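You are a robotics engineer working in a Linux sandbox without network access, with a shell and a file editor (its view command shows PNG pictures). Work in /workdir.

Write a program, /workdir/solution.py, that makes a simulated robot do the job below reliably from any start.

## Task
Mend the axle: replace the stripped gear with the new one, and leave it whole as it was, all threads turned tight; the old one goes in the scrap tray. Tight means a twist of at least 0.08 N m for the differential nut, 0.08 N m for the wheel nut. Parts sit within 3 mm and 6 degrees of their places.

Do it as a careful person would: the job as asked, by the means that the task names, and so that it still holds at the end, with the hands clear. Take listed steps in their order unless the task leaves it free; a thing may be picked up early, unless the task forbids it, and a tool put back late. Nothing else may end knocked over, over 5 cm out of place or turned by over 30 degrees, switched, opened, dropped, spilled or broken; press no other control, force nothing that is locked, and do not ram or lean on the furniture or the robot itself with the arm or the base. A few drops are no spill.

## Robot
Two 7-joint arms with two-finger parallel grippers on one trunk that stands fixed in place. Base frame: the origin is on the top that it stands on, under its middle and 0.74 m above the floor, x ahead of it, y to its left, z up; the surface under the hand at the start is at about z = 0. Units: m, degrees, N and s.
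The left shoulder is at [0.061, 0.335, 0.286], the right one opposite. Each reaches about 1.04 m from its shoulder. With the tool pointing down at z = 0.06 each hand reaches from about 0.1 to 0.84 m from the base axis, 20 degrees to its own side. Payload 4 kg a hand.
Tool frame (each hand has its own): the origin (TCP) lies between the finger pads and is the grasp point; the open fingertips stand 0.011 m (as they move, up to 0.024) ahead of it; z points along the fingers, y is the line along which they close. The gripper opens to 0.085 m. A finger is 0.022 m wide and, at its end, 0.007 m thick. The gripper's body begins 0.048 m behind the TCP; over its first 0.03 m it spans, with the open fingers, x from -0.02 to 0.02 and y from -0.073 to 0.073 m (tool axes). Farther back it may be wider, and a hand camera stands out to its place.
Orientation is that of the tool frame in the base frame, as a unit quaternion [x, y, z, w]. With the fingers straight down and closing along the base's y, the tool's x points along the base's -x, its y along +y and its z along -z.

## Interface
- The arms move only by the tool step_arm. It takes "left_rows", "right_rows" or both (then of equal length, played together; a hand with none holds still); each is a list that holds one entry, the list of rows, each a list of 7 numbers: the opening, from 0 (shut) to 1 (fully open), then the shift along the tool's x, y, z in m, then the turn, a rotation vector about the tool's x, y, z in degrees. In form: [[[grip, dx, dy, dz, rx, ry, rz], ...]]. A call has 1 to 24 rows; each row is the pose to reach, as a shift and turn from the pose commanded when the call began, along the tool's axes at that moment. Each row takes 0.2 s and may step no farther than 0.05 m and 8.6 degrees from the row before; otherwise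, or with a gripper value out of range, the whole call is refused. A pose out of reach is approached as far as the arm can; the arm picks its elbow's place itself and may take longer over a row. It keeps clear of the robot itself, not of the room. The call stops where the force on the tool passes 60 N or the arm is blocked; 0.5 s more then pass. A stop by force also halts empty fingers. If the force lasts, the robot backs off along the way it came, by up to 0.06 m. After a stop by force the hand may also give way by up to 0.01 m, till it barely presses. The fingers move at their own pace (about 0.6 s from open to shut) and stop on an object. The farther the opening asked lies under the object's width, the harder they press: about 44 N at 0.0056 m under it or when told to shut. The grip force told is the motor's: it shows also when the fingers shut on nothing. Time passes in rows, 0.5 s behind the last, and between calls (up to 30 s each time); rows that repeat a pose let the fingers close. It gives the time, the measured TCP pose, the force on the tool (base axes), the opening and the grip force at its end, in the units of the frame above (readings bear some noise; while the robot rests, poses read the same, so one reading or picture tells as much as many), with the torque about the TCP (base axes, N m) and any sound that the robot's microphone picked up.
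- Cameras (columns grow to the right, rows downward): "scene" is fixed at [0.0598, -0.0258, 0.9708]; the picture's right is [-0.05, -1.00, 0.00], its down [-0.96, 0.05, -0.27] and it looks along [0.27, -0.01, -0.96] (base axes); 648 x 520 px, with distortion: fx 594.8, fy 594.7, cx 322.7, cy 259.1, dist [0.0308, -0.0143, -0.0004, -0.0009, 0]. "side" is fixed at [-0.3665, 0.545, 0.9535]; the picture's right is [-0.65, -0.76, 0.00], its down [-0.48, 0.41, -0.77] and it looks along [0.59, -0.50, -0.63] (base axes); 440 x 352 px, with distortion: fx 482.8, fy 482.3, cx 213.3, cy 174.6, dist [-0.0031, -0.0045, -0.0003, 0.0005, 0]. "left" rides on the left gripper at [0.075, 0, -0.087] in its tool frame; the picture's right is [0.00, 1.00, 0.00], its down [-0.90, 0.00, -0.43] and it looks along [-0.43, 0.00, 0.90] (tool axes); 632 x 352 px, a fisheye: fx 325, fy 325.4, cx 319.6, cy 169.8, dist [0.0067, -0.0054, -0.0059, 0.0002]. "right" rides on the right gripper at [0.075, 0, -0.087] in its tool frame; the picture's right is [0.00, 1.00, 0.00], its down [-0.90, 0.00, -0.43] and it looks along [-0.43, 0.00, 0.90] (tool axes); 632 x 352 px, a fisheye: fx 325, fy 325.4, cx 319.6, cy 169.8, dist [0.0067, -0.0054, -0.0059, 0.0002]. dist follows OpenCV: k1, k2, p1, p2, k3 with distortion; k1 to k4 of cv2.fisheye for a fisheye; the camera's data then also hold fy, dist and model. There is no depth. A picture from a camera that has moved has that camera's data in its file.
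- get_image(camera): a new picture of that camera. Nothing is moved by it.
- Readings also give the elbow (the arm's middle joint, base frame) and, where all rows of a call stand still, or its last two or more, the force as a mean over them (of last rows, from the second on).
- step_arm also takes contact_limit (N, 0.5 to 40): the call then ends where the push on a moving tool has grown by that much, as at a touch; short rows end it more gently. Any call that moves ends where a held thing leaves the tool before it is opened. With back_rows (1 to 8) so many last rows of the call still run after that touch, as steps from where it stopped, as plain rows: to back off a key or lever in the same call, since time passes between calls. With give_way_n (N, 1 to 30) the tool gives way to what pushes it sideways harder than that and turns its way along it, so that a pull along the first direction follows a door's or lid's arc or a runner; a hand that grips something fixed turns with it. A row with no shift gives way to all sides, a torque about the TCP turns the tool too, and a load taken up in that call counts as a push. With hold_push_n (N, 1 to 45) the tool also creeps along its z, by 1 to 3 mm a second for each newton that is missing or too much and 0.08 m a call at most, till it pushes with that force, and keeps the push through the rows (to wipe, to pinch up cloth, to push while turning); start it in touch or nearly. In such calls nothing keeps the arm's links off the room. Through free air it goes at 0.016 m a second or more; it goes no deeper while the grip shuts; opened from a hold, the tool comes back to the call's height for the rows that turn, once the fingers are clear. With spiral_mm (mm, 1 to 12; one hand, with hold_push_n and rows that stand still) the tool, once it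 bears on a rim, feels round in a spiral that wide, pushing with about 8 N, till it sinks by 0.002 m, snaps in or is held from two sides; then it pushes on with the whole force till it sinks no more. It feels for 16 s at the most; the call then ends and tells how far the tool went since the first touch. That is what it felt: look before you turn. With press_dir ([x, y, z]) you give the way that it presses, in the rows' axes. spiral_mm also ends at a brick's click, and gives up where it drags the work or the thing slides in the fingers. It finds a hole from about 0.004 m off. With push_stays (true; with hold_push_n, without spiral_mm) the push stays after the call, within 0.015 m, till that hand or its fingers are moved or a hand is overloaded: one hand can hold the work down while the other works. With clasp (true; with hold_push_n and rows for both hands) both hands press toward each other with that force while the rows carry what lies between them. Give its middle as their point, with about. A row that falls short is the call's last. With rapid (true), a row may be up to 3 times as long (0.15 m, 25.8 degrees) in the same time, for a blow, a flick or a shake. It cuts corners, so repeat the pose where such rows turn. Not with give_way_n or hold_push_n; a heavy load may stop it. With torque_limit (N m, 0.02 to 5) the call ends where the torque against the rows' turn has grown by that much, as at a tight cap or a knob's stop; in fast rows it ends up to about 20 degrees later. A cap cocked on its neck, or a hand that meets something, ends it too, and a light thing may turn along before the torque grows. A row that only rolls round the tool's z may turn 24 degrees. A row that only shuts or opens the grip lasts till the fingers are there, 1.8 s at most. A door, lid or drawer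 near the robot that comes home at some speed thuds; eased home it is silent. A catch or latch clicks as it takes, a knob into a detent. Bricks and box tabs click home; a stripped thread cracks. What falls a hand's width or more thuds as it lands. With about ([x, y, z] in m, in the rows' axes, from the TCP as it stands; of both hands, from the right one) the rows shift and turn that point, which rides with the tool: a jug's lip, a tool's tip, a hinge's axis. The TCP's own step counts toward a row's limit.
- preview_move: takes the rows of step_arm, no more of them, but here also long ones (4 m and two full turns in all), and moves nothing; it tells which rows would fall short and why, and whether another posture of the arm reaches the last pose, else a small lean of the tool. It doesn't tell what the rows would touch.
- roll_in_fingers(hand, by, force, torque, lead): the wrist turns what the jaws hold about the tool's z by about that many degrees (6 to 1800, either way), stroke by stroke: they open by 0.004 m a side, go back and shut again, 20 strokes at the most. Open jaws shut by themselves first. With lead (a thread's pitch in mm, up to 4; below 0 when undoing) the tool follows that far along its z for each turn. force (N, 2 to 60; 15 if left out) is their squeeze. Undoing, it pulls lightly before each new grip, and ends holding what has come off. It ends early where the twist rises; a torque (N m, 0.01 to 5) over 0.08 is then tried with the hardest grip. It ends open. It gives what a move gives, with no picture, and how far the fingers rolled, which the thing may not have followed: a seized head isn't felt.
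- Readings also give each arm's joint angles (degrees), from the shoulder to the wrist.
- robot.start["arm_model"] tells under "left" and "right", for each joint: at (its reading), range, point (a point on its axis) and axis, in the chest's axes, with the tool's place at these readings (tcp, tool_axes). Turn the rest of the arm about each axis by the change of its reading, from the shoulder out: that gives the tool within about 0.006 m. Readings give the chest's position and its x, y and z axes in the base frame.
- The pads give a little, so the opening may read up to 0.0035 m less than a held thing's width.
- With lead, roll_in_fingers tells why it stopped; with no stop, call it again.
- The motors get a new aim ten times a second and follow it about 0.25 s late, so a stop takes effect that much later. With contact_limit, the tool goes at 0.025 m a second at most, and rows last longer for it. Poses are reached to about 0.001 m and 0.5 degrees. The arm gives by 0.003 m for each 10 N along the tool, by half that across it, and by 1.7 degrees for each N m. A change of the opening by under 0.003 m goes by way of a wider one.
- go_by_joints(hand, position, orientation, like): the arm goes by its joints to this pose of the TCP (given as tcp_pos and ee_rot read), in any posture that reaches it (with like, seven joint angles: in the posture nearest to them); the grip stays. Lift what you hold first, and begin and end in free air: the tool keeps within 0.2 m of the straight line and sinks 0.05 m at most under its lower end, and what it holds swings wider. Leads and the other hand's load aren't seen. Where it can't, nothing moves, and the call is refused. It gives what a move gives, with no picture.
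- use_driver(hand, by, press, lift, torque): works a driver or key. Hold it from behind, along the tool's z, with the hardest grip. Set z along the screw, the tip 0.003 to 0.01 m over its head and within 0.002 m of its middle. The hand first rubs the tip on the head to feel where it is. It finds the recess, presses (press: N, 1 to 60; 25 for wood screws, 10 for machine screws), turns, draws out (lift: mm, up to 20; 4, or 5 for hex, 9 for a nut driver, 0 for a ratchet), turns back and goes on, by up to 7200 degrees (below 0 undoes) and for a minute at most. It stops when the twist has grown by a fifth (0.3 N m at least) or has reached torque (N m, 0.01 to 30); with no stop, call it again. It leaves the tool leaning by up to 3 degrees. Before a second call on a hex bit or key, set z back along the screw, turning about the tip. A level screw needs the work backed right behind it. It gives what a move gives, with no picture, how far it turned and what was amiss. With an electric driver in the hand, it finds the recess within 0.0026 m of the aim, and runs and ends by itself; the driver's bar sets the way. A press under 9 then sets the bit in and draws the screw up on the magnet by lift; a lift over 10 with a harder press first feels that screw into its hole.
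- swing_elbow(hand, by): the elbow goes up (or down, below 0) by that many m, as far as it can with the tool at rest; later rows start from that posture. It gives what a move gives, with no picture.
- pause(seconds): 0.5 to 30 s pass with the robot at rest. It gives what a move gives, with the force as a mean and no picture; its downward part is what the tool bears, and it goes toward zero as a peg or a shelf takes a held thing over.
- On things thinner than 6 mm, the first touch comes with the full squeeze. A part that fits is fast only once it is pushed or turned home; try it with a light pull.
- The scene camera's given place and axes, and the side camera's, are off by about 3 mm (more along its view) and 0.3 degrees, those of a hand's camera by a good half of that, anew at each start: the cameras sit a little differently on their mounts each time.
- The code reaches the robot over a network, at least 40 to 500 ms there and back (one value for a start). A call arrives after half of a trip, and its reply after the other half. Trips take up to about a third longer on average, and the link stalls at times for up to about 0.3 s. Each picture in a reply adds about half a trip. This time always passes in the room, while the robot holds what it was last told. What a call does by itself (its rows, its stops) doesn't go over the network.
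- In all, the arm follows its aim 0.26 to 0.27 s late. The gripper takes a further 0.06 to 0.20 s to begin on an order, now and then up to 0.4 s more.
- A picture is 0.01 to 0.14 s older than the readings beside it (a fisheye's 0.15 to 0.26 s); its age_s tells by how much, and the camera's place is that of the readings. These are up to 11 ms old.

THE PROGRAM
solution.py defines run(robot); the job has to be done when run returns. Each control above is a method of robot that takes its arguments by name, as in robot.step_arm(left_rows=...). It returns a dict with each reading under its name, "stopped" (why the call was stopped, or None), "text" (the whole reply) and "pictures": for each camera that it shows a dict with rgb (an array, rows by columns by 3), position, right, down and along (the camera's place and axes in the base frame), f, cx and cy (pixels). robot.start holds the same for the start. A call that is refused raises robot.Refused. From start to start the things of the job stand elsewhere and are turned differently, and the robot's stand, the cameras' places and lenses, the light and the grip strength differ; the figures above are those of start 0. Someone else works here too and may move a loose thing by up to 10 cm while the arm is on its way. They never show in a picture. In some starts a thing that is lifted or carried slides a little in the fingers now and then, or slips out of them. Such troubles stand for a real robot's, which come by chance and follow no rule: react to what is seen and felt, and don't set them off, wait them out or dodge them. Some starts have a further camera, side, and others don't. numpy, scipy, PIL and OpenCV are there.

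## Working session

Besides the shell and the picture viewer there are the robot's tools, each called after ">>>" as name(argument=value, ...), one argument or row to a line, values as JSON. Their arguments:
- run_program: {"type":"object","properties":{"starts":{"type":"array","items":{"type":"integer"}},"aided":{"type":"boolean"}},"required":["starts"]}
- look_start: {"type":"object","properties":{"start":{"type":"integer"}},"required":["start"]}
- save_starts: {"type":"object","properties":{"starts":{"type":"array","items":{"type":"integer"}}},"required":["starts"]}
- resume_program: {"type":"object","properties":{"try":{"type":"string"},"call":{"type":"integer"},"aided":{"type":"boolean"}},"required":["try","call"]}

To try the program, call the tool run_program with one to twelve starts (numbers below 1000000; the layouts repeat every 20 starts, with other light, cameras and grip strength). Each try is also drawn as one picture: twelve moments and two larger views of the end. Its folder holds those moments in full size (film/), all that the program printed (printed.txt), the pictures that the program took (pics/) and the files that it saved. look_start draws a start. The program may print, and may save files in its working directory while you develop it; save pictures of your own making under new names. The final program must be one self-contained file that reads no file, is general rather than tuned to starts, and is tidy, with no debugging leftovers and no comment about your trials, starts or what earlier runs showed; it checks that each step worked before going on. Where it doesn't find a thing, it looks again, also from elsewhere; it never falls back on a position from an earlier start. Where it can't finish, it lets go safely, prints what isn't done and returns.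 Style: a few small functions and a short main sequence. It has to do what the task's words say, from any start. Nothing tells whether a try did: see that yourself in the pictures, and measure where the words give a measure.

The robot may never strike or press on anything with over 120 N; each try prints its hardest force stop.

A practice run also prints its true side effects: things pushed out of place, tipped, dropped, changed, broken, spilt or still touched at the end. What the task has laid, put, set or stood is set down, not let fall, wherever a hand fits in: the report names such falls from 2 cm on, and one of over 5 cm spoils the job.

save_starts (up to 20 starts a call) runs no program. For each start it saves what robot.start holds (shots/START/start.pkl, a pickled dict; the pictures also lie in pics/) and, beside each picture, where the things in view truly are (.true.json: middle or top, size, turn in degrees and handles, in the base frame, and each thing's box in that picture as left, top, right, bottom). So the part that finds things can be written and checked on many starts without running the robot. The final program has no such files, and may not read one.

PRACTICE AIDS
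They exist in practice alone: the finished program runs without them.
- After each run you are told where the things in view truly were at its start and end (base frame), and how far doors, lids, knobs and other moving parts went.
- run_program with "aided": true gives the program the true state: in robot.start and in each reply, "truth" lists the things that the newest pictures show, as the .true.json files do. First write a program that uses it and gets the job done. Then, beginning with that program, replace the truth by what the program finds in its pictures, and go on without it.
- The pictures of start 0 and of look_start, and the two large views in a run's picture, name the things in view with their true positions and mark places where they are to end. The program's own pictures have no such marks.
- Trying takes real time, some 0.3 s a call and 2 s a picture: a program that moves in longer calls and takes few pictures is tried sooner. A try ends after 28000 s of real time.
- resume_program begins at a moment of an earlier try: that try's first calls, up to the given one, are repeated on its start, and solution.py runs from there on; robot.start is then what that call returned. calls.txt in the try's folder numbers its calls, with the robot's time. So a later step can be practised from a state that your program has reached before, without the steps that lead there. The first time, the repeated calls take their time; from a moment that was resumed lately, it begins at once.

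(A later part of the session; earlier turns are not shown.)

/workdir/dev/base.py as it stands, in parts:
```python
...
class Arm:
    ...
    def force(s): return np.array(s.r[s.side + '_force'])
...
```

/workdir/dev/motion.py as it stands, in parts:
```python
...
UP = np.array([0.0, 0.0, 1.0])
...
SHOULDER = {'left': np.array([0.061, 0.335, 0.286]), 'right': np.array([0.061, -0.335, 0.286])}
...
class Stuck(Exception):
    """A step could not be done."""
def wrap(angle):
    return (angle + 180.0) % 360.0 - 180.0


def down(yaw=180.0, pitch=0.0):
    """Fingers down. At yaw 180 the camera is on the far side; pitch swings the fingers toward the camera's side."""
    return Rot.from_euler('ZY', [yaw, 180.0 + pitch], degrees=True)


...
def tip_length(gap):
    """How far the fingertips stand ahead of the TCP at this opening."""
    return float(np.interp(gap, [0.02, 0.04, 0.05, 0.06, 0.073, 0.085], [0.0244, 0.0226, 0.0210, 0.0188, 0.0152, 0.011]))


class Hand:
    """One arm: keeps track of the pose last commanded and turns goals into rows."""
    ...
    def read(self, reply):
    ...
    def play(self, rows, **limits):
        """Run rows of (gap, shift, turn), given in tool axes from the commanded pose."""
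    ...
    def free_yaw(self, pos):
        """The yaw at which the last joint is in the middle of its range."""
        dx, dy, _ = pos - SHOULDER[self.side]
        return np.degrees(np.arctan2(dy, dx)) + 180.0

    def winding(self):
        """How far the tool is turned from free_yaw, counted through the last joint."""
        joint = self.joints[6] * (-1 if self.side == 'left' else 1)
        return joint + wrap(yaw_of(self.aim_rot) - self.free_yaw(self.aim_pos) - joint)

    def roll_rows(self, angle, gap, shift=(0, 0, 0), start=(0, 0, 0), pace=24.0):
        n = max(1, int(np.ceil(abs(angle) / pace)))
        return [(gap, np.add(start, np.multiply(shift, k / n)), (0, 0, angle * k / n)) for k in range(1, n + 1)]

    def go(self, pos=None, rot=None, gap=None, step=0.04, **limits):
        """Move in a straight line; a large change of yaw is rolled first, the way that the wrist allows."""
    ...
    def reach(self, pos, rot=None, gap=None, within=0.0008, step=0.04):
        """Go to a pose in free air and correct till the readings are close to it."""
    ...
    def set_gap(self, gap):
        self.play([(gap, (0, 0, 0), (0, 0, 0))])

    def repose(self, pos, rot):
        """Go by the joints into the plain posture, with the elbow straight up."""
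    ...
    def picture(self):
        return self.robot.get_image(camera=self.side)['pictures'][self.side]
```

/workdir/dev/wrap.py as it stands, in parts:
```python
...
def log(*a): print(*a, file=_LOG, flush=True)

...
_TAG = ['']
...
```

```bash
cd /workdir; cat dev/base.py; cat dev/kin.py; cat dev/mont.py; cat solution.py | tail -90
```

```text
import numpy as np, cv2, pickle, json, time
from scipy.spatial.transform import Rotation as Rot
np.set_printoptions(suppress=True, precision=4, linewidth=200)
Z = np.array([0, 0, 1.0])
LOG = open('log.txt', 'w')
def log(*a): print(*a, file=LOG, flush=True)

def down(yaw=0.0, pitch=0.0):
    return Rot.from_euler('z', yaw, degrees=True) * Rot.from_quat([0, 1, 0, 0]) * Rot.from_euler('y', -pitch, degrees=True)

def tip(gap):
    return float(np.interp(gap, [0.0, 0.02, 0.04, 0.06, 0.073, 0.085], [0.0244, 0.0244, 0.0226, 0.0188, 0.0152, 0.011]))

class Arm:
    def __init__(s, robot, side):
        s.robot, s.side, s.r = robot, side, robot.start
        s.grip = min(1.0, s.gap / 0.085) if s.r[side + '_gripper_force'] < 3 else max(0, (s.gap - 0.004) / 0.085)
        s.sync()
    def sync(s): s.cp, s.cr = s.pos, s.rot
    @property
    def pos(s): return np.array(s.r[s.side + '_tcp_pos'])
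    @property
    def rot(s): return Rot.from_quat(s.r[s.side + '_ee_rot'])
    @property
    def force(s): return np.array(s.r[s.side + '_force'])
    @property
    def moment(s): return np.array(s.r[s.side + '_moment'])
    @property
    def gap(s): return s.r[s.side + '_finger_gap']
    @property
    def J(s): return np.array(s.r[s.side + '_joint angles'])
    @property
    def yaw(s):
        x = s.rot.apply([-1, 0, 0]); return np.degrees(np.arctan2(x[1], x[0]))
    def rows(s, rows, **kw):
        s.r = s.robot.step_arm(**{s.side + '_rows': [[[float(v) for v in r] for r in rows]]}, **kw)
        last = np.array(rows[-1], float); s.grip = last[0]
        d = s.cr.apply(last[1:4]); p0 = s.cp
        s.cp, s.cr = s.cp + d, s.cr * Rot.from_rotvec(last[4:], degrees=True)
        st = s.r['stopped']
        if st and "row's line" in st and np.linalg.norm(d) > 1e-5 and np.linalg.norm(last[4:]) < 2:
            u = d / np.linalg.norm(d); s.cp = p0 + u * ((s.pos - p0) @ u)
        elif st: s.sync()
        elif 'hold_push_n' in kw: s.cp[2] = s.pos[2] - 0.0003 * s.force[2]
        elif not kw and np.linalg.norm(s.force) < 2.0:
            k = 0.3 if np.linalg.norm(s.pos - s.cp) < 0.0025 else 0.9
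            s.cp = s.cp + k * (s.pos - s.cp)
            s.cr = Rot.from_rotvec(k * (s.rot * s.cr.inv()).as_rotvec()) * s.cr
        return s.r
    def move(s, pos=None, rot=None, step=0.04, hold=0, **kw):
        p = s.cp if pos is None else np.array(pos, float)
        R = s.cr if rot is None else rot
        for _ in range(4):
            d = s.cr.inv().apply(p - s.cp)
            w = (s.cr.inv() * R).as_rotvec(degrees=True)
            n = int(max(1, np.ceil(np.linalg.norm(d) / step), np.ceil(np.linalg.norm(w) / 8)))
            s.rows([[s.grip, *(d * min(k, n) / n), *(w * min(k, n) / n)] for k in range(1, min(n + hold, 24) + 1)], **kw)
            if n <= 24 or s.r['stopped']: break
        return s.r
    def roll(s, deg, dz=0.0, rate=24, hold=0, **kw):
        n = int(np.ceil(abs(deg) / rate))
        return s.rows([[s.grip, 0, 0, dz * min(k, n) / n, 0, 0, deg * min(k, n) / n] for k in range(1, n + hold + 1)], **kw)
    def setgrip(s, gap, n=1, **kw):
        return s.rows([[float(np.clip(gap / 0.085, 0, 1)), 0, 0, 0, 0, 0, 0]] * n, **kw)
    def show(s, tag=''):
        k = s.side
        a = s.rot.apply([0, 0, 1])
        st = s.r['stopped']
        log(f"{tag:8s} t{s.r['clock']:.0f} p{np.round(s.pos*1e3,1)} e{np.round((s.pos-s.cp)*1e3,1)} yaw{s.yaw:.1f} tl{np.round(np.degrees(a[:2]),1)} F{s.force} M{s.moment} g{s.gap*1e3:.1f}/{s.r[k + '_gripper_force']:.0f} J7:{s.J[6]:.0f}", (st or '')[:110])
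        ex = [l for l in s.r['text'].split('\n') if l and not l.startswith(('left', 'right', 'chest', 'clock', 'stopped in'))]
        if ex: log('      TEXT', ex)

def snap(robot, cam, name):
    r = robot.get_image(camera=cam)
    p = r['pictures'][cam]
    pickle.dump({'pic': p, 'truth': r.get('truth'), 'r': {k: v for k, v in r.items() if k not in ('pictures', 'truth')}}, open(f'{name}.pkl', 'wb'))
    cv2.imwrite(f'{name}.png', p['rgb'][:, :, ::-1])
    return r

def truth(r, only=None, skip=('leaflet', 'scrap tray', 'carrier', 'drive cup', 'pulley', 'case')):
    for t in r.get('truth') or []:
        if not any(k in t['name'] for k in skip) and (only is None or any(k in t['name'] for k in only)):
            log('      ', t['name'], t['centre'], t['size'], 'yaw', t['yaw'], 'tilt', t['tilt'], t['foot_top_z'])
def find(r, name):
    return next((t for t in r.get('truth') or [] if name in t['name'] and 'centre' in t), None)

def turn_to(A, yaw):
    A.roll(-(yaw - A.yaw) if abs(yaw - A.yaw) < 180 else -(yaw - A.yaw - 360 * np.sign(yaw - A.yaw)))

def park(A, xy, z, yaw, gap):
    A.move(np.r_[xy, A.cp[2]], down(yaw))
    A.move(np.r_[xy, z + 0.006], down(yaw))
    A.move(np.r_[xy, z - 0.004], down(yaw), step=0.002, contact_limit=3); A.show('set')
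    A.setgrip(gap)
    A.move(A.cp + Z * 0.04)
import pickle, numpy as np
from scipy.spatial.transform import Rotation as Rot
d = pickle.load(open('/workdir/shots/0/start.pkl', 'rb'))
M = d['arm_model']
def fk(side, q):
    m = M[side]; R = np.eye(3); t = np.zeros(3); pts = []
    for i in range(7):
        p = R @ np.array(m['point'][i]) + t; a = R @ np.array(m['axis'][i]); pts.append(p + [0, 0, 0.2857])
        Q = Rot.from_rotvec(a / np.linalg.norm(a) * np.radians(q[i] - m['at'][i])).as_matrix()
        R = Q @ R; t = Q @ (t - p) + p
    return R @ np.array(m['tcp']) + t + [0, 0, 0.2857], R, pts
if __name__ == '__main__':
    for j4 in (120, 130, 135, 140, 145):
        p, R, pts = fk('left', [0, 0, 0, j4, 0, 0, 0]); print(j4, np.linalg.norm(pts[5] - pts[1]), np.linalg.norm(p - pts[5]))
import sys, cv2, numpy as np, glob, os
# usage: mont.py out cols scale crop(x0,y0,x1,y1|-) files...
out, cols, sc, crop = sys.argv[1], int(sys.argv[2]), float(sys.argv[3]), sys.argv[4]
ims = []
for f in sys.argv[5:]:
    im = cv2.imread(f)
    if im is None: continue
    if im.shape[:2] == (352, 632): im = im[::-1, ::-1]
    if crop != '-':
        x0, y0, x1, y1 = map(int, crop.split(',')); im = im[y0:y1, x0:x1]
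    im = cv2.resize(im, None, fx=sc, fy=sc, interpolation=cv2.INTER_CUBIC if sc > 1 else cv2.INTER_AREA)
    g = float(os.environ.get('GAMMA', 1))
    if g != 1: im = (255 * (im / 255.) ** g).astype(np.uint8)
    cv2.putText(im, os.path.basename(f)[:-4], (3, 14), 0, 0.5, (0, 255, 255), 1)
    ims.append(im)
h = max(i.shape[0] for i in ims); w = max(i.shape[1] for i in ims)
ims = [cv2.copyMakeBorder(i, 0, h - i.shape[0], 0, w - i.shape[1], 0) for i in ims]
while len(ims) % cols: ims.append(np.zeros_like(ims[0]))
cv2.imwrite(out, np.vstack([np.hstack(ims[i:i + cols]) for i in range(0, len(ims), cols)]))
            self.play(self.roll_rows(-turn, self.aim_gap))
        for _ in range(3):
            shift = self.aim_rot.inv().apply(pos - self.aim_pos)
            turn = (self.aim_rot.inv() * rot).as_rotvec(degrees=True)
            n = int(max(1, np.ceil(np.linalg.norm(shift) / step), np.ceil(np.linalg.norm(turn) / 8)))
            count = min(24, n + (np.linalg.norm(shift) > 0.05 and not limits))
            self.play([(gap, shift * min(k, n) / n, turn * min(k, n) / n) for k in range(1, count + 1)], **limits)
            if n <= 24 or self.stopped:
                return

    def reach(self, pos, rot=None, gap=None, within=0.0008, step=0.04):
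        """Go to a pose in free air and correct till the readings are close to it."""
        rot = self.aim_rot if rot is None else rot
        for _ in range(5):
            self.go(pos, rot, gap, step)
            if self.stopped or np.all(np.abs(self.pos - pos) < within):
                break
        if np.linalg.norm(self.pos - pos) > 0.006:
            raise Stuck(f'the {self.side} hand did not get to {np.round(pos, 3)}')

    def set_gap(self, gap):
        self.play([(gap, (0, 0, 0), (0, 0, 0))])

    def repose(self, pos, rot):
        """Go by the joints into the plain posture, with the elbow straight up."""
        sign = -1 if self.side == 'left' else 1
        free = self.free_yaw(np.asarray(pos))
        like = [sign * (free - 180), 10, 0, 90, 0, 80, sign * wrap(yaw_of(rot) - free)]
        self.read(self.robot.go_by_joints(hand=self.side, position=[float(v) for v in pos], orientation=rot.as_quat().tolist(),
                                          like=[float(v) for v in like]))
        self.sync()

    def picture(self):
        return self.robot.get_image(camera=self.side)['pictures'][self.side]

def run(robot):
    L, R = Hand(robot, 'left'), Hand(robot, 'right')
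    for H, p, r in ((R, [0.30, -0.32, 0.42], down(180)), (L, [0.28, 0.08, 0.30], down(180, 15))):
        try:
            H.repose(p, r)
        except robot.Refused as e:
            print('refused', e)
    L.picture()
    robot.get_image(camera='scene')


# ---------------- development wrapper ----------------
import pickle as _pk, time as _time, sys as _sys
np.set_printoptions(suppress=True, precision=4, linewidth=220)
_LOG = open('log.txt', 'w')
def log(*a): print(*a, file=_LOG, flush=True)

class _Spy:
    def __init__(s, robot):
        s._r, s.start, s.Refused, s.n, s.truth, s.last = robot, robot.start, robot.Refused, 0, robot.start.get('truth'), robot.start
    def __getattr__(s, name):
        f = getattr(s._r, name)
        def call(**kw):
            fr = _sys._getframe(1); who = []
            while fr and fr.f_code.co_name not in ('run', '_run'):
                who.append(fr.f_code.co_name); fr = fr.f_back
            who = '/'.join(w for w in reversed(who) if w not in ('play', 'call', '<listcomp>', '<genexpr>', '<lambda>'))
            try:
                r = f(**kw)
            except s.Refused as e:
                log('   REFUSED', who, name, e); raise
            s.n += name != 'preview_move'
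            if name == 'preview_move':
                log('   preview', who, r['text'][:300]); return r
            s.last = r
            if name == 'get_image':
                cam = kw['camera']; s.truth = r.get('truth')
                _pk.dump({'pic': r['pictures'][cam], 'truth': s.truth, 'who': who, 'cam': cam, 'tag': _TAG[0], 'r': {k: v for k, v in r.items() if k not in ('pictures', 'truth')}}, open(f'p{s.n:03d}.pkl', 'wb'))
                log(f'{s.n:3d} t{r["clock"]:.0f} {who} PIC {cam} {_TAG[0]}')
                return r
            k = kw.get('hand') or ('left' if 'left_rows' in kw else 'right' if 'right_rows' in kw else 'left')
            R = Rot.from_quat(r[k + '_ee_rot']); x = R.apply([-1, 0, 0]); a = R.apply([0, 0, 1])
            ex = [l for l in r['text'].split('\n') if l and not l.startswith(('left_', 'right_', 'left joints', 'right joints', 'chest', 'clock', 'stopped in'))]
            st = (r['stopped'] or '').replace('stopped in ', '').replace('the commanded pose', 'cmd')
            st = st.replace("the force on the tool changed by as much as was asked; cmd now lies on the row's line, as far along as the tool got", 'TOUCH').replace('; cmd is now the measured one', '')
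            log(f"{s.n:3d} t{r['clock']:.0f} {who} {k[0].upper()} {np.round(np.array(r[k + '_tcp_pos']) * 1e3, 1)} yaw{np.degrees(np.arctan2(x[1], x[0])):.0f} tl{np.round(np.degrees(a[:2]), 1)} F{r[k + '_force']} Mz{r[k + '_moment'][2]} g{r[k + '_finger_gap'] * 1e3:.1f}/{r[k + '_gripper_force']:.0f} J{[int(v) for v in r[k + '_joint angles']]} ey{r[k + '_elbow'][1]:.2f}", st, ex or '')
            return r
        return call

_TAG = ['']
_run = run
def run(robot):
    t = _time.time()
    _run(_Spy(robot))
    log('wall', round(_time.time() - t), 'began', round(t) % 100000)
```

View /workdir/start0/pics/000_scene.png

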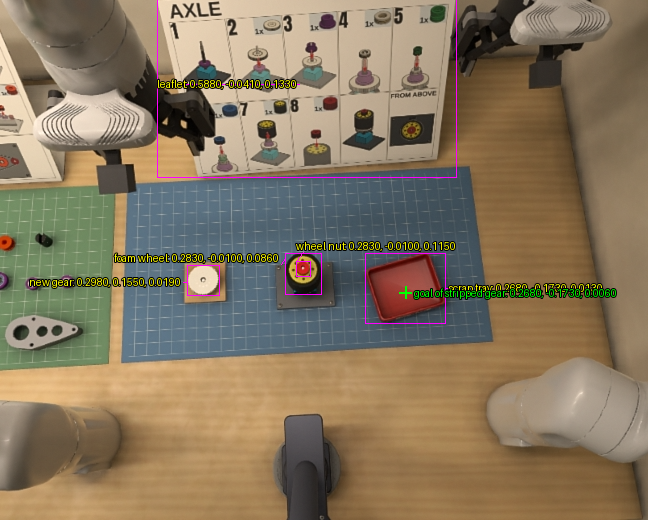

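```bash
cd /workdir; python3 dev/mont.py /tmp/m.png 2 1.2 - runs/011_start{3,5,6,15}/pics/005_left.png; ls runs/0{02,03,04,05,06,07,08,09,10}_start0/*.pkl | tr '\n' ' '
```

```text
runs/002_start0/gear0.pkl runs/002_start0/leaf0.pkl runs/002_start0/leaf1.pkl runs/002_start0/leaf2.pkl runs/002_start0/leaf3.pkl runs/002_start0/side0.pkl runs/002_start0/top0.pkl runs/002_start0/top90.pkl runs/003_start0/a0.pkl runs/003_start0/a1.pkl runs/003_start0/a20.pkl runs/003_start0/a21.pkl runs/003_start0/a22.pkl runs/004_start0/a0.pkl runs/004_start0/a1.pkl runs/004_start0/a2.pkl runs/004_start0/a3.pkl runs/004_start0/a4.pkl runs/004_start0/a5.pkl runs/004_start0/a6.pkl runs/004_start0/a7.pkl runs/004_start0/b.pkl runs/005_start0/a0.pkl runs/005_start0/a1.pkl runs/005_start0/a2.pkl runs/005_start0/a3.pkl runs/005_start0/a4.pkl runs/005_start0/a5.pkl runs/005_start0/a6.pkl runs/005_start0/a7.pkl runs/006_start0/a0.pkl runs/006_start0/a1.pkl runs/006_start0/a2.pkl runs/006_start0/a3.pkl runs/006_start0/a4.pkl runs/006_start0/bbearing0.pkl runs/006_start0/bbearing1.pkl runs/006_start0/bbearing2.pkl runs/006_start0/bhub0.pkl runs/006_start0/bhub1.pkl runs/006_start0/bhub2.pkl runs/006_start0/bspring0.pkl runs/006_start0/bspring1.pkl runs/006_start0/bspring2.pkl runs/006_start0/bstripped0.pkl runs/006_start0/bstripped1.pkl runs/006_start0/bstripped2.pkl runs/006_start0/c0.pkl runs/006_start0/c1.pkl runs/006_start0/c2.pkl runs/006_start0/c3.pkl runs/006_start0/c4.pkl runs/006_start0/c5.pkl runs/006_start0/c6.pkl runs/006_start0/c7.pkl runs/007_start0/bear0.pkl runs/007_start0/bear1.pkl runs/007_start0/bear2.pkl runs/007_start0/bear3.pkl runs/007_start0/bhub0.pkl runs/007_start0/bhub1.pkl runs/007_start0/bhub2.pkl runs/007_start0/bhub3.pkl runs/007_start0/bing0.pkl runs/007_start0/bing1.pkl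 runs/007_start0/bing2.pkl runs/007_start0/bing3.pkl runs/008_start0/bdif1.pkl runs/008_start0/cdif0.pkl runs/008_start0/cdif1.pkl runs/008_start0/cdif2.pkl runs/008_start0/cdif3.pkl runs/008_start0/cdif4.pkl runs/008_start0/cdif5.pkl runs/008_start0/cdif6.pkl runs/008_start0/cdif7.pkl runs/008_start0/cdife.pkl runs/008_start0/cdiff.pkl runs/009_start0/bwhe1.pkl runs/009_start0/cwhe0.pkl runs/009_start0/cwhe1.pkl runs/009_start0/cwhe2.pkl runs/009_start0/cwhe3.pkl runs/009_start0/cwhe4.pkl runs/009_start0/cwhe5.pkl runs/009_start0/cwhe6.pkl runs/009_start0/cwhe7.pkl runs/009_start0/cwhe8.pkl runs/009_start0/cwhee.pkl runs/009_start0/cwhef.pkl runs/009_start0/w0.pkl runs/009_start0/w1.pkl runs/009_start0/w2.pkl runs/010_start0/w01.pkl runs/010_start0/w02.pkl runs/010_start0/w03.pkl runs/010_start0/w04.pkl runs/010_start0/w05.pkl runs/010_start0/w06.pkl runs/010_start0/w07.pkl runs/010_start0/w08.pkl runs/010_start0/w09.pkl runs/010_start0/w10.pkl runs/010_start0/w11.pkl runs/010_start0/w12.pkl runs/010_start0/w13.pkl runs/010_start0/w14.pkl runs/010_start0/w15.pkl runs/010_start0/w16.pkl runs/010_start0/w17.pkl runs/010_start0/w18.pkl runs/010_start0/w19.pkl runs/010_start0/w20.pkl runs/010_start0/w21.pkl runs/010_start0/w22.pkl runs/010_start0/w23.pkl runs/010_start0/w24.pkl runs/010_start0/w25.pkl runs/010_start0/w26.pkl runs/010_start0/w27.pkl runs/010_start0/w28.pkl runs/010_start0/w29.pkl runs/010_start0/w30.pkl 
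```

View /tmp/m.png

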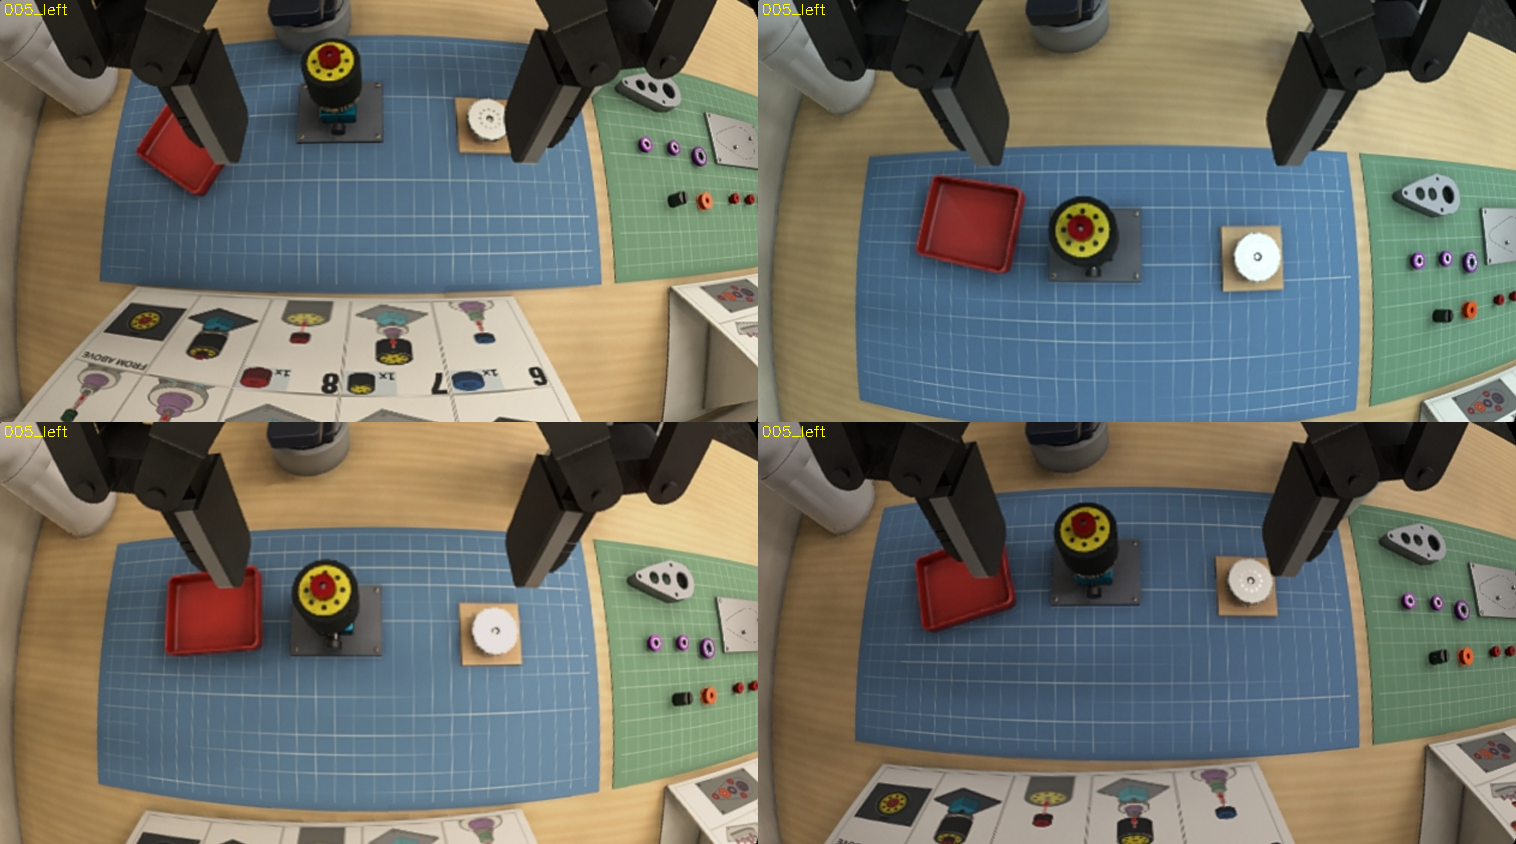

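```bash
cd /workdir; GAMMA=0.8 python3 dev/mont.py /tmp/m.png 4 1.2 160,40,480,352 runs/006_start0/b{stripped,hub,bearing,spring}{0,1,2}.png runs/008_start0/bdif1.png runs/008_start0/cdif0.png runs/009_start0/bwhe1.png runs/009_start0/cwhe0.png; GAMMA=0.8 python3 dev/mont.py /tmp/m2.png 3 1.0 60,0,572,352 runs/006_start0/a{0,1,2,3,4}.png runs/006_start0/c{0,1,2,3,4,5,6}.png
```

```text
(no output)
```

View /tmp/m.png

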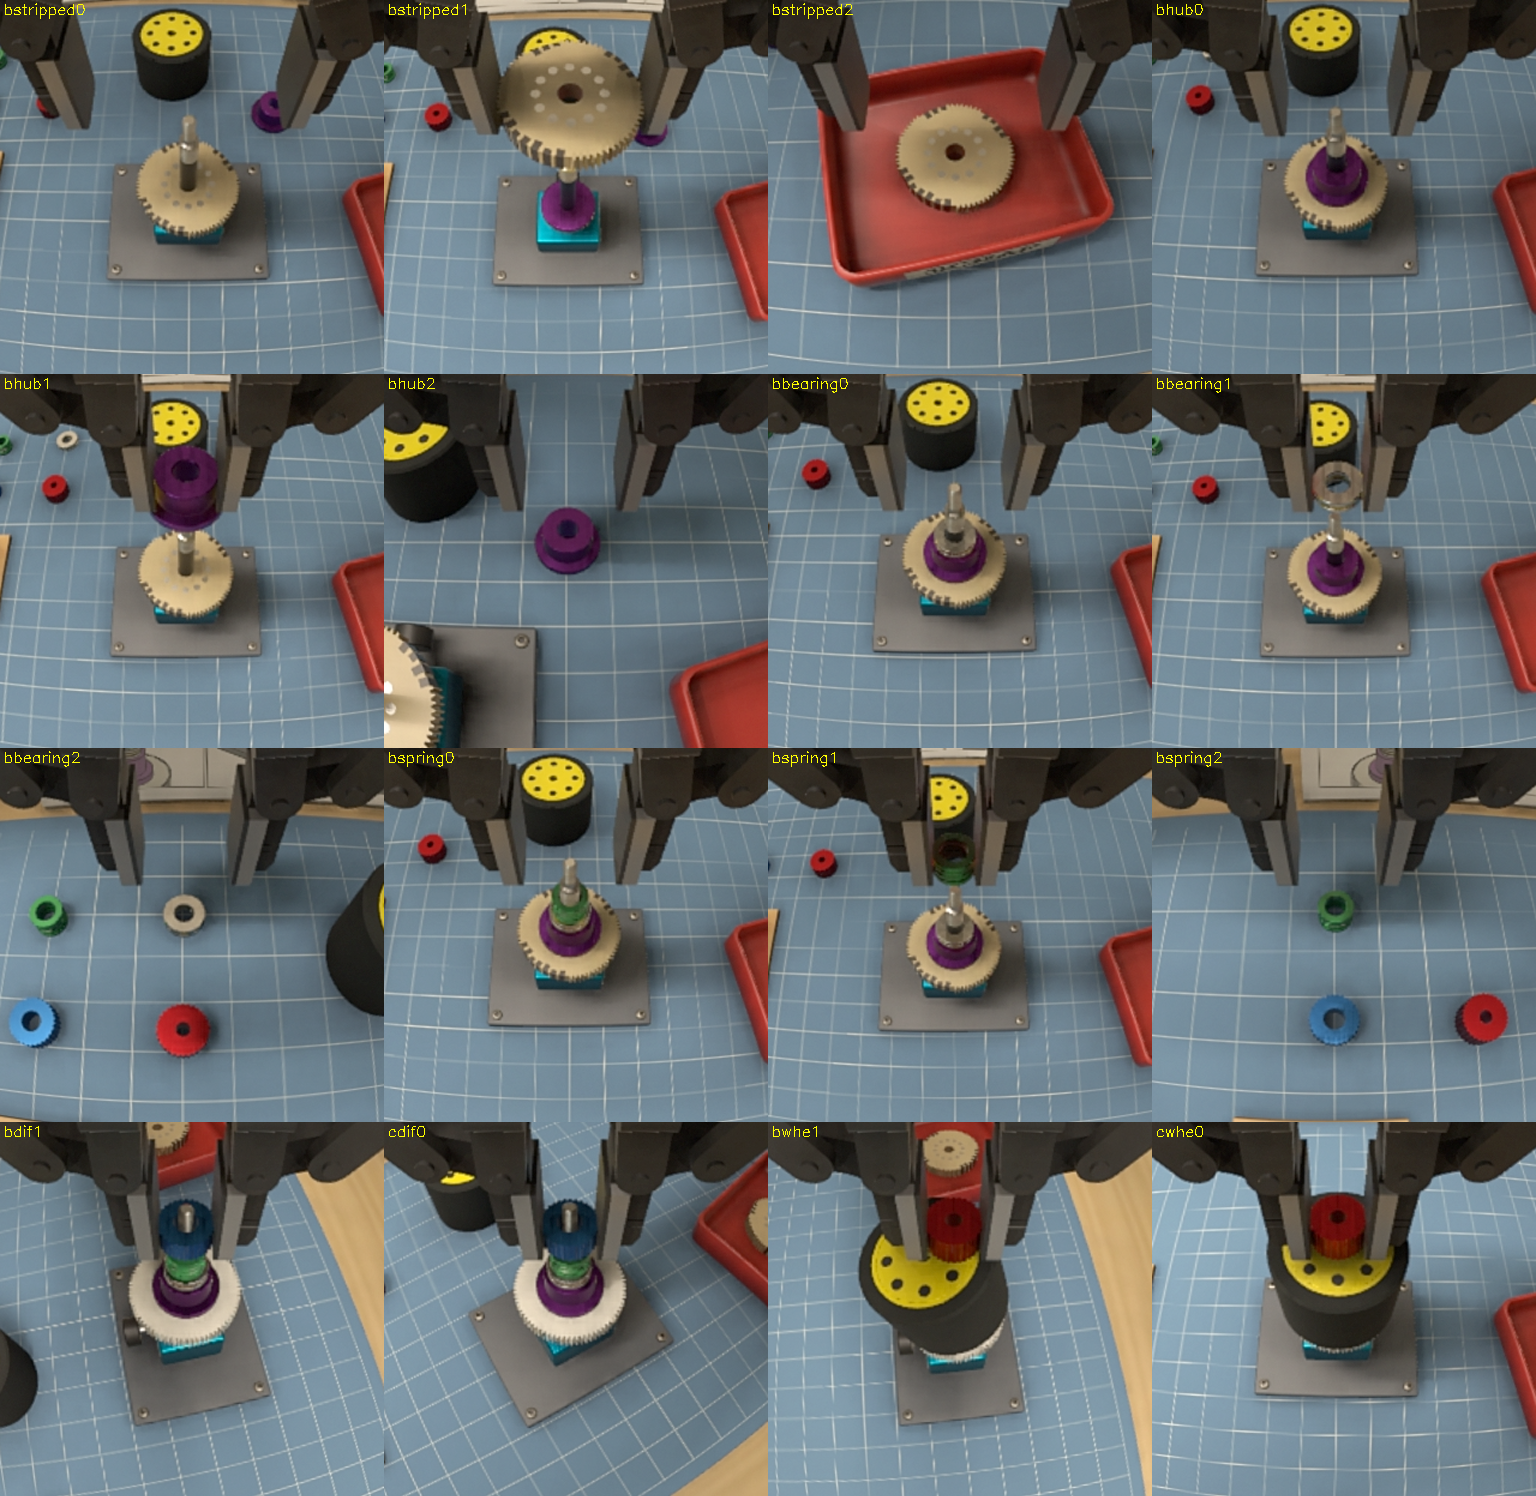

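View /tmp/m2.png

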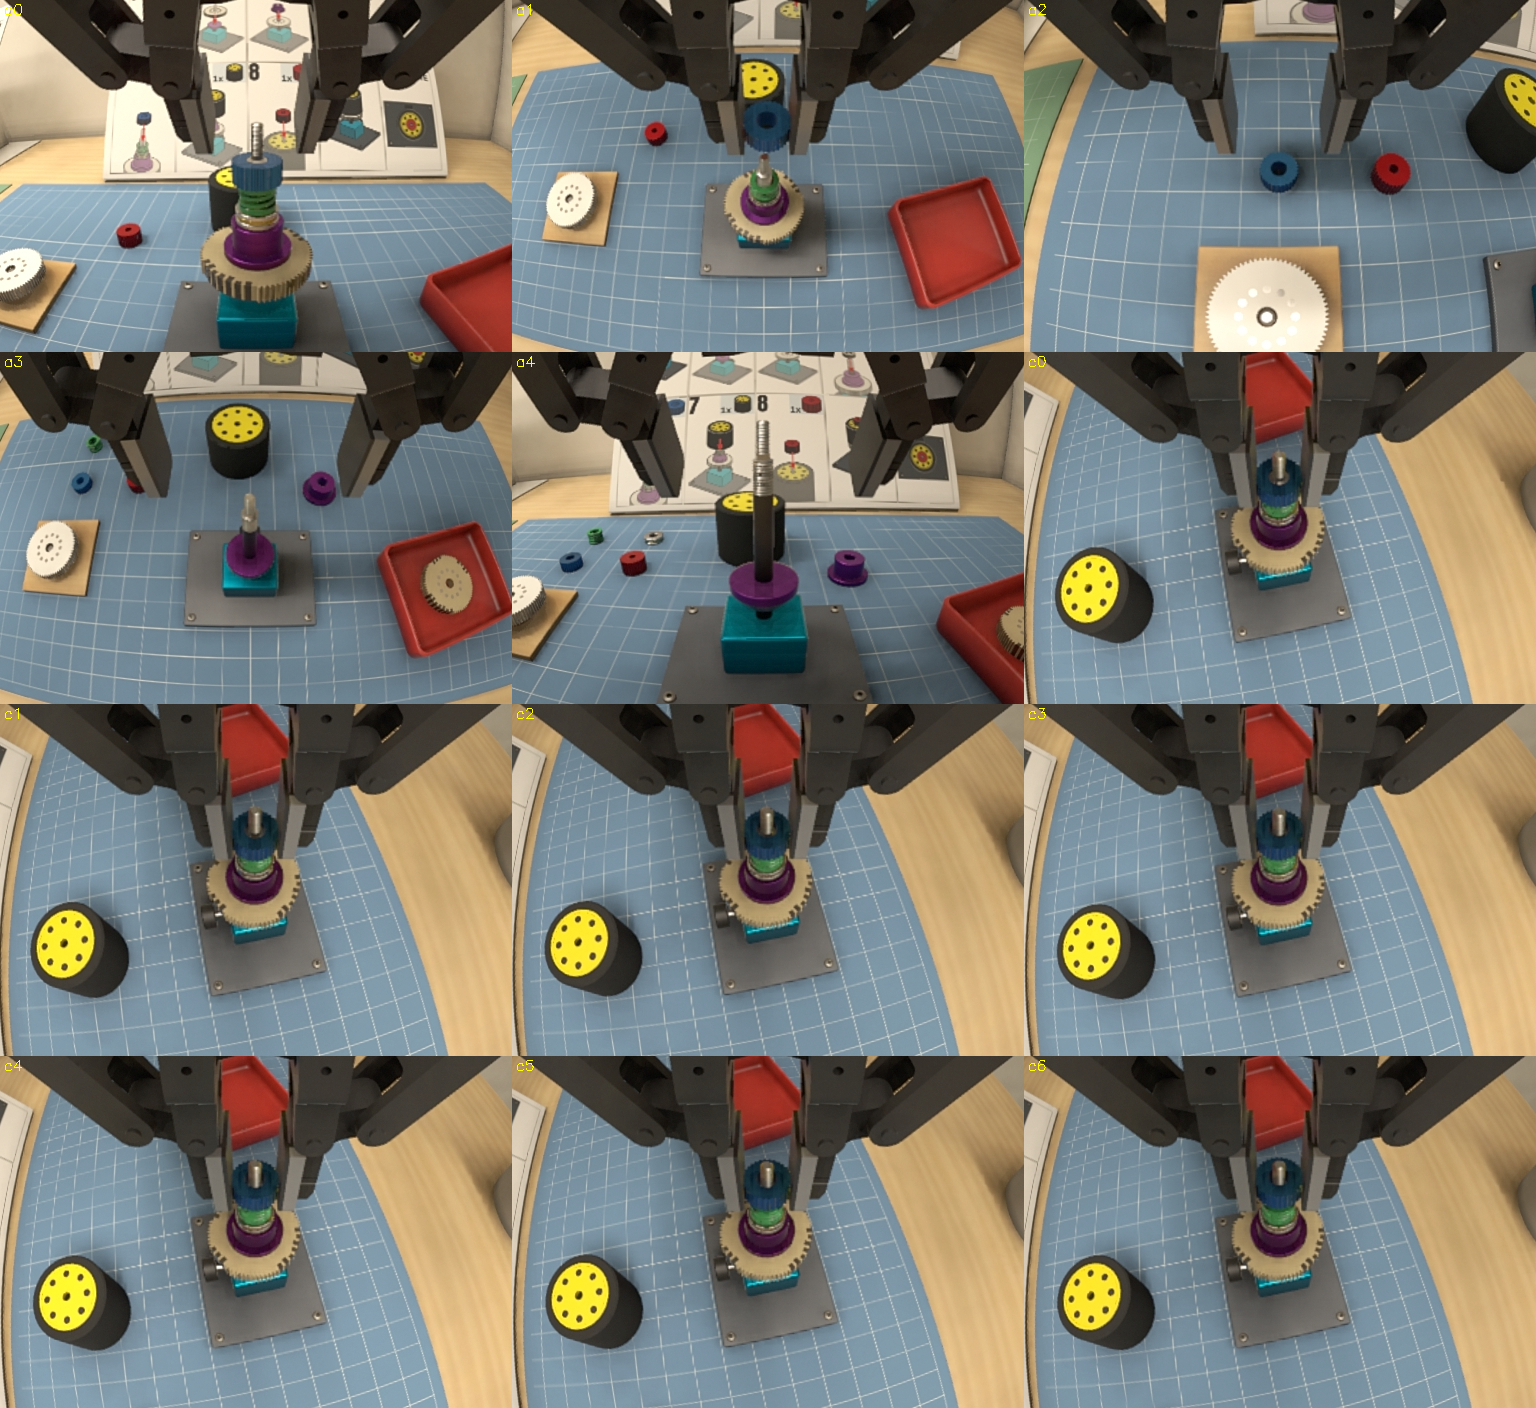

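```bash
cd /workdir; 
cat > dev/parts.py <<'EOF'


class Part:
    """A round part: width where it is gripped, height, height of its underside on the axle, and thread pitch."""

    def __init__(self, name, width, height, seat, tip, lead=0.0):
        self.name, self.width, self.height, self.seat, self.lead = name, width, height, seat, lead
        self.hold = tip + tip_length(width)
        self.squeeze = width - 0.008
        self.open = min(width + 0.018, 0.078)


OLD_GEAR = Part('stripped gear', 0.0493, 0.008, 0.052, 0.0008)
NEW_GEAR = Part('new gear', 0.0493, 0.008, 0.052, 0.0012)
HUB = Part('differential hub', 0.0218, 0.016, 0.060, 0.006)
BEARING = Part('thrust bearing', 0.018, 0.006, 0.076, 0.0018)
SPRING = Part('differential spring', 0.0153, 0.011, 0.082, 0.002)
DIFF_NUT = Part('differential nut', 0.0196, 0.009, 0.094, 0.002, lead=0.00125)
WHEEL = Part('foam wheel', 0.0539, 0.044, 0.064, 0.014)
WHEEL_NUT = Part('wheel nut', 0.0196, 0.012, 0.1087, 0.0025, lead=0.0008)
STACK = [HUB, BEARING, SPRING, DIFF_NUT, WHEEL, WHEEL_NUT]

MAT_Z, TRAY_Z, BLOCK_Z, SHAFT_TOP = 0.002, 0.006, 0.015, 0.118
TRAVEL_Z = 0.168
THREAD_TURN = 2160.0
STROKE = 312.0
EOF
cat > dev/vision_truth.py <<'EOF'


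def _true(robot, name):
    return next((t for t in robot.truth or [] if t['name'] == name and 'centre' in t), None)

def look(hand, tag=''):
    _TAG[0] = tag
    hand.picture()
    for t in hand.robot.truth or []:
        if any(t['name'] == p.name for p in STACK + [OLD_GEAR, NEW_GEAR]) or t['name'] == 'scrap tray':
            key = (tuple(t['centre']), round(t['tilt'] / 2))
            if _SEEN.get(t['name']) != key:
                _SEEN[t['name']] = key
                log('        T', t['name'], t['centre'], 'yaw', t['yaw'], 'tilt', t['tilt'], t['foot_top_z'])
    return hand
_SEEN = {}

def find(view, part):
    t = _true(view.robot, part.name)
    return None if t is None else np.array([*t['centre'][:2], t['foot_top_z'][0]])

def find_tray(view):
    t = _true(view.robot, 'scrap tray')
    return None if t is None else (np.array(t['centre'][:2]), t['yaw'])

def held_offset(view, part):
    t = _true(view.robot, part.name)
    if t is None:
        log('        held part not in truth'); return np.zeros(3)
    off = view.rot.inv().apply(np.array(t['centre']) - UP * part.height / 2 + UP * part.hold - view.pos)
    log('        HELD', part.name, np.round(off * 1e3, 1), 'tilt', t['tilt'])
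    return off
EOF
cat > dev/job.py <<'EOF'


REST = {'left': [0.30, 0.38, 0.33], 'right': [0.30, -0.32, 0.42]}
SURVEY = [0.28, 0.08, 0.30]


class Bench:
    """The two hands and what is known about the things on the mat."""

    def __init__(self, robot):
        self.hands = {side: Hand(robot, side) for side in ('left', 'right')}
        self.hand = self.hands['left']
        self.axle = self.tray = None
        self.places = {}

    def hand_for(self, xy):
        """The hand that reaches this place; the other one gets out of the way."""
        hand = self.hands['left' if reaches('left', xy) else 'right']
        if hand is not self.hand:
            self.hand.go([*self.hand.aim_pos[:2], 0.24])
            self.hand.repose(REST[self.hand.side], down())
            hand.repose([*(self.axle + [0.06, 0]), 0.26], down())
            self.hand = hand
        return hand


def reaches(side, xy):
    return np.linalg.norm(xy[:2] - SHOULDER[side][:2]) > 0.262


def travel(hand, xy, yaw=180.0, gap=None):
    """Up to a height that clears the axle, then across."""
    if hand.pos[2] < TRAVEL_Z - 0.02:
        hand.go([*hand.aim_pos[:2], TRAVEL_Z])
    hand.go([*xy[:2], TRAVEL_Z], down(yaw), gap)


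def survey(bench):
    left, right = bench.hands['left'], bench.hands['right']
    right.repose(REST['right'], down())
    left.repose(SURVEY, down(180, 15))
    view = look(left, 'survey')
    bench.axle = find(view, WHEEL)[:2]
    bench.places[NEW_GEAR] = find(view, NEW_GEAR)
    bench.tray = find_tray(view)


def calibrate(hand, place, top):
    free = hand.free_yaw(np.array([*place[:2], 0]))
    for turn, height in ((90, 0.13), (90, 0.055), (-90, 0.055), (-90, 0.13)):
        hand.go([*place[:2], top + height], down(free + turn), 0.078)
        look(hand, 'calib')


def free_spot(bench, part):
    """The nearest place on the mat behind the axle with room for the fingers."""
    spots = [bench.axle + [dx, dy] for dx in (0.095, 0.145) for dy in np.arange(-0.25, 0.25, 0.005)]
    centre, yaw = bench.tray
    along = Rot.from_euler('z', -yaw, degrees=True)

    def room(spot):
        beside_tray = np.maximum(np.abs(along.apply([*(spot - centre), 0])[:2]) - [0.055, 0.045], 0)
        gaps = [np.linalg.norm(beside_tray)] + [np.linalg.norm(spot - at[:2]) - other.width / 2 - 0.015 * (other.width > 0.03)
                                                for other, at in bench.places.items()]
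        return min(gaps) - part.width / 2 - 0.015 * (part.width > 0.03)

    spots = [s for s in spots if reaches('left', s + [0, 0.01]) and room(s) > 0.028]
    if not spots:
        raise Stuck(f'no free place for the {part.name}')
    return min(spots, key=lambda s: np.linalg.norm(s - bench.axle))


def grip(hand, part, place):
    """From above the part, go down around it and close."""
    goal = place + UP * part.hold
    hand.reach(goal + UP * (part.height + 0.003 - part.hold + tip_length(part.open)), gap=part.open)
    hand.go(goal, step=0.005, contact_limit=8)
    if hand.stopped:
        return False
    hand.reach(goal)
    hand.set_gap(part.squeeze)
    if abs(hand.gap - part.width) > 0.003:
        hand.set_gap(part.open)
        return False
    hand.load = part
    return True


def let_go(hand):
    part, hand.load = hand.load, None
    hand.set_gap(part.open)


def lift_off(hand, part):
    hand.go([*hand.aim_pos[:2], hand.aim_pos[2] + 0.004], step=0.002, contact_limit=12)
    if hand.stopped:
        return False
    hand.go([*hand.aim_pos[:2], TRAVEL_Z], step=0.012)
    return True


def regrip(bench, hand, nut, z, winding):
    """Open, roll to this winding of the wrist and close on the nut, whose underside is at z."""
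    shift = hand.aim_rot.inv().apply([*bench.axle, z + nut.hold] - hand.aim_pos)
    hand.load = None
    rows = [(nut.open, (0, 0, 0), (0, 0, 0))] + hand.roll_rows(hand.winding() - winding, nut.open, start=shift)
    hand.play(rows + rows[-1:])


def turn(hand, nut, angle, squeeze, pull=0.0, pace=24.0, **limits):
    """Close on the nut and roll it along its thread; returns the angle that the hand went."""
    before = hand.winding()
    rows = [(squeeze, (0, 0, 0), (0, 0, 0))] + hand.roll_rows(angle, squeeze, (0, 0, nut.lead * angle / 360), pace=pace)
    if pull:
        rows += [(squeeze, rows[-1][1] - UP * pull, rows[-1][2])] * 3
    hand.play(rows, **limits)
    if abs(hand.gap - nut.width) > 0.004:
        raise Stuck(f'the fingers missed the {nut.name}')
    return before - hand.winding()


def unscrew(bench, hand, nut):
    z = nut.seat
    for stroke in range(12):
        if stroke:
            regrip(bench, hand, nut, z, -STROKE / 2)
        turn(hand, nut, -STROKE, nut.squeeze, pull=0.003)
        z += nut.lead * STROKE / 360
        if hand.force[2] > -2.5:
            hand.load = nut
            if lift_off(hand, nut):
                return
    raise Stuck(f'the {nut.name} did not come off')


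def take_off(bench, part):
    hand = bench.hand_for(bench.axle)
    place = np.array([*bench.axle, part.seat])
    travel(hand, place, hand.free_yaw(place) - STROKE / 2 if part.lead else 180.0, part.open)
    look(hand, 'axle ' + part.name)
    if not grip(hand, part, place):
        raise Stuck(f'could not grip the {part.name}')
    if part.lead:
        unscrew(bench, hand, part)
    elif not lift_off(hand, part):
        raise Stuck(f'the {part.name} did not come off')


def set_down(hand, place):
    part = hand.load
    goal = place + UP * part.hold
    hand.go(goal + UP * 0.014)
    hand.go(goal - UP * 0.005, step=0.002, contact_limit=3)
    let_go(hand)
    hand.go(hand.aim_pos + UP * max(0.045, part.height + 0.01))
    return find(look(hand, 'set ' + part.name), part)


def park(bench, part):
    spot = np.array([*free_spot(bench, part), MAT_Z])
    travel(bench.hand, spot)
    held_offset(look(bench.hand, 'held ' + part.name), part)
    bench.places[part] = set_down(bench.hand, spot)


def scrap(bench):
    hand = bench.hand
    for _ in range(3):
        centre, yaw = bench.tray
        travel(hand, centre, 180 + (yaw + 180) % 180 - 90)
        view = look(hand, 'tray')
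        held_offset(view, OLD_GEAR)
        bench.tray = find_tray(view)
        if np.linalg.norm(bench.tray[0] - centre) < 0.005:
            break
    set_down(hand, np.array([*bench.tray[0], TRAY_Z]))


def pick_up(bench, part):
    for _ in range(5):
        place = bench.places[part]
        hand = bench.hand_for(place)
        travel(hand, place, gap=part.open)
        seen = bench.places[part] = find(look(hand, 'far ' + part.name), part)
        if np.linalg.norm(seen - place) > 0.015:
            continue
        hand.go(seen + UP * (part.height + 0.05))
        bench.places[part] = find(look(hand, 'near ' + part.name), part)
        if np.linalg.norm(bench.places[part] - seen) < 0.006 and grip(hand, part, bench.places[part]):
            del bench.places[part]
            hand.go(hand.aim_pos + UP * 0.02, step=0.01)
            return
    raise Stuck(f'could not pick up the {part.name}')


def over_shaft(bench, hand, part, yaw):
    travel(hand, bench.axle, yaw)
    offset = hand.rot.apply(held_offset(look(hand, 'held ' + part.name), part))
    start = np.array([*bench.axle, SHAFT_TOP + 0.006 + part.hold]) - offset
    hand.reach(start, down(yaw), within=0.0006)
    return start, part.hold - offset[2]


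def slide_down(hand, xy, z):
    """Lower the held part along the shaft till it bears with the TCP at about z; feel for the hole where it catches."""
    for _ in range(5):
        hand.go([*xy, z - 0.004], step=0.003, contact_limit=4)
        if hand.pos[2] < z + 0.003:
            return True
        hand.play([(hand.aim_gap, (0, 0, 0), (0, 0, 0))] * 2, hold_push_n=8, spiral_mm=3)
        if hand.pos[2] < z + 0.003:
            return True
        xy = hand.pos[:2]
    return False


def put_on(bench, part):
    hand = bench.hand
    start, hold = over_shaft(bench, hand, part, 180.0)
    if not slide_down(hand, start[:2], part.seat + hold):
        raise Stuck(f'the {part.name} did not go on')
    let_go(hand)
    hand.go([*bench.axle, TRAVEL_Z], step=0.02)
    look(hand, 'on ' + part.name)


def screw_on(bench, nut):
    hand = bench.hand
    z = nut.seat + nut.lead * THREAD_TURN / 360
    start, hold = over_shaft(bench, hand, nut, hand.free_yaw(np.array([*bench.axle, 0])) + STROKE / 2)
    if not slide_down(hand, start[:2], z + hold):
        raise Stuck(f'the {nut.name} did not go on')
    done = turn(hand, nut, STROKE, nut.squeeze, hold_push_n=3)
    hand.go(hand.aim_pos + UP * 0.004, step=0.002)
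    if hand.force[2] > -2.5:
        raise Stuck(f'the {nut.name} did not catch')
    for _ in range(14):
        regrip(bench, hand, nut, max(nut.seat, z - nut.lead * done / 360), STROKE / 2)
        left = THREAD_TURN - 70 - done
        if left > 24:
            done += turn(hand, nut, min(left, STROKE), nut.width - 0.004, torque_limit=0.08)
        else:
            done += turn(hand, nut, 130, nut.width - 0.004, pace=6, torque_limit=0.06)
        log('        done', round(done))
        if hand.stopped and tighten(bench, hand, nut):
            break
    else:
        raise Stuck(f'the {nut.name} did not get tight')
    hand.set_gap(nut.open)
    hand.go([*bench.axle, TRAVEL_Z], step=0.02)
    look(hand, 'on ' + nut.name)


def tighten(bench, hand, nut):
    twists = []
    for _ in range(14):
        step = 0 if twists and twists[-1] > 0.15 else 4
        hand.play([(nut.squeeze, (0, 0, 0), (0, 0, step))] * 3)
        twists.append(hand.twist)
        if len(twists) > 2 and np.mean(twists[-3:]) > 0.15:
            return True
    return np.mean(twists[-6:]) > 0.11


def run(robot):
    bench = Bench(robot)
    try:
        survey(bench)
        calibrate(bench.hand, bench.axle, 0.108)
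        for part in reversed(STACK):
            take_off(bench, part)
            park(bench, part)
        take_off(bench, OLD_GEAR)
        scrap(bench)
        for part in [NEW_GEAR] + STACK:
            pick_up(bench, part)
            (screw_on if part.lead else put_on)(bench, part)
        bench.hand.go(SURVEY, down(180, 15))
        look(bench.hand, 'end')
        print('done')
    except (Stuck, Dropped) as why:
        print('not done:', repr(why))
        log('NOT DONE', repr(why))
        look(bench.hand, 'failed')
        bench.hand.go([*bench.hand.aim_pos[:2], 0.25])
        look(bench.hand, 'failed')
        bench.hand.repose(SURVEY, down(180, 15))
        look(bench.hand, 'failed')
EOF
python3 - <<'EOF'
s=open('/workdir/dev/wrap.py').read()
s=s.replace("""            s.last = r
            if name == 'get_image':""","""            if name == 'get_image':""")
s=s.replace("""'r': {k: v for k, v in r.items() if k not in ('pictures', 'truth')}}""","""'r': {k: v for k, v in s.last.items() if k not in ('pictures', 'truth', 'arm_model')}}""")
s=s.replace("""t{r["clock"]:.0f} {who} PIC""","""t{s.last["clock"]:.0f} {who} PIC""")
s=s.replace("""                return r
            k = kw.get""","""                return r
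            s.last = r
            k = kw.get""")
open('/workdir/dev/wrap.py','w').write(s)
EOF
cat dev/motion.py dev/parts.py dev/vision_truth.py dev/job.py dev/wrap.py > solution.py; python3 -c "import ast;ast.parse(open('solution.py').read())"
```

```text
(no output)
```

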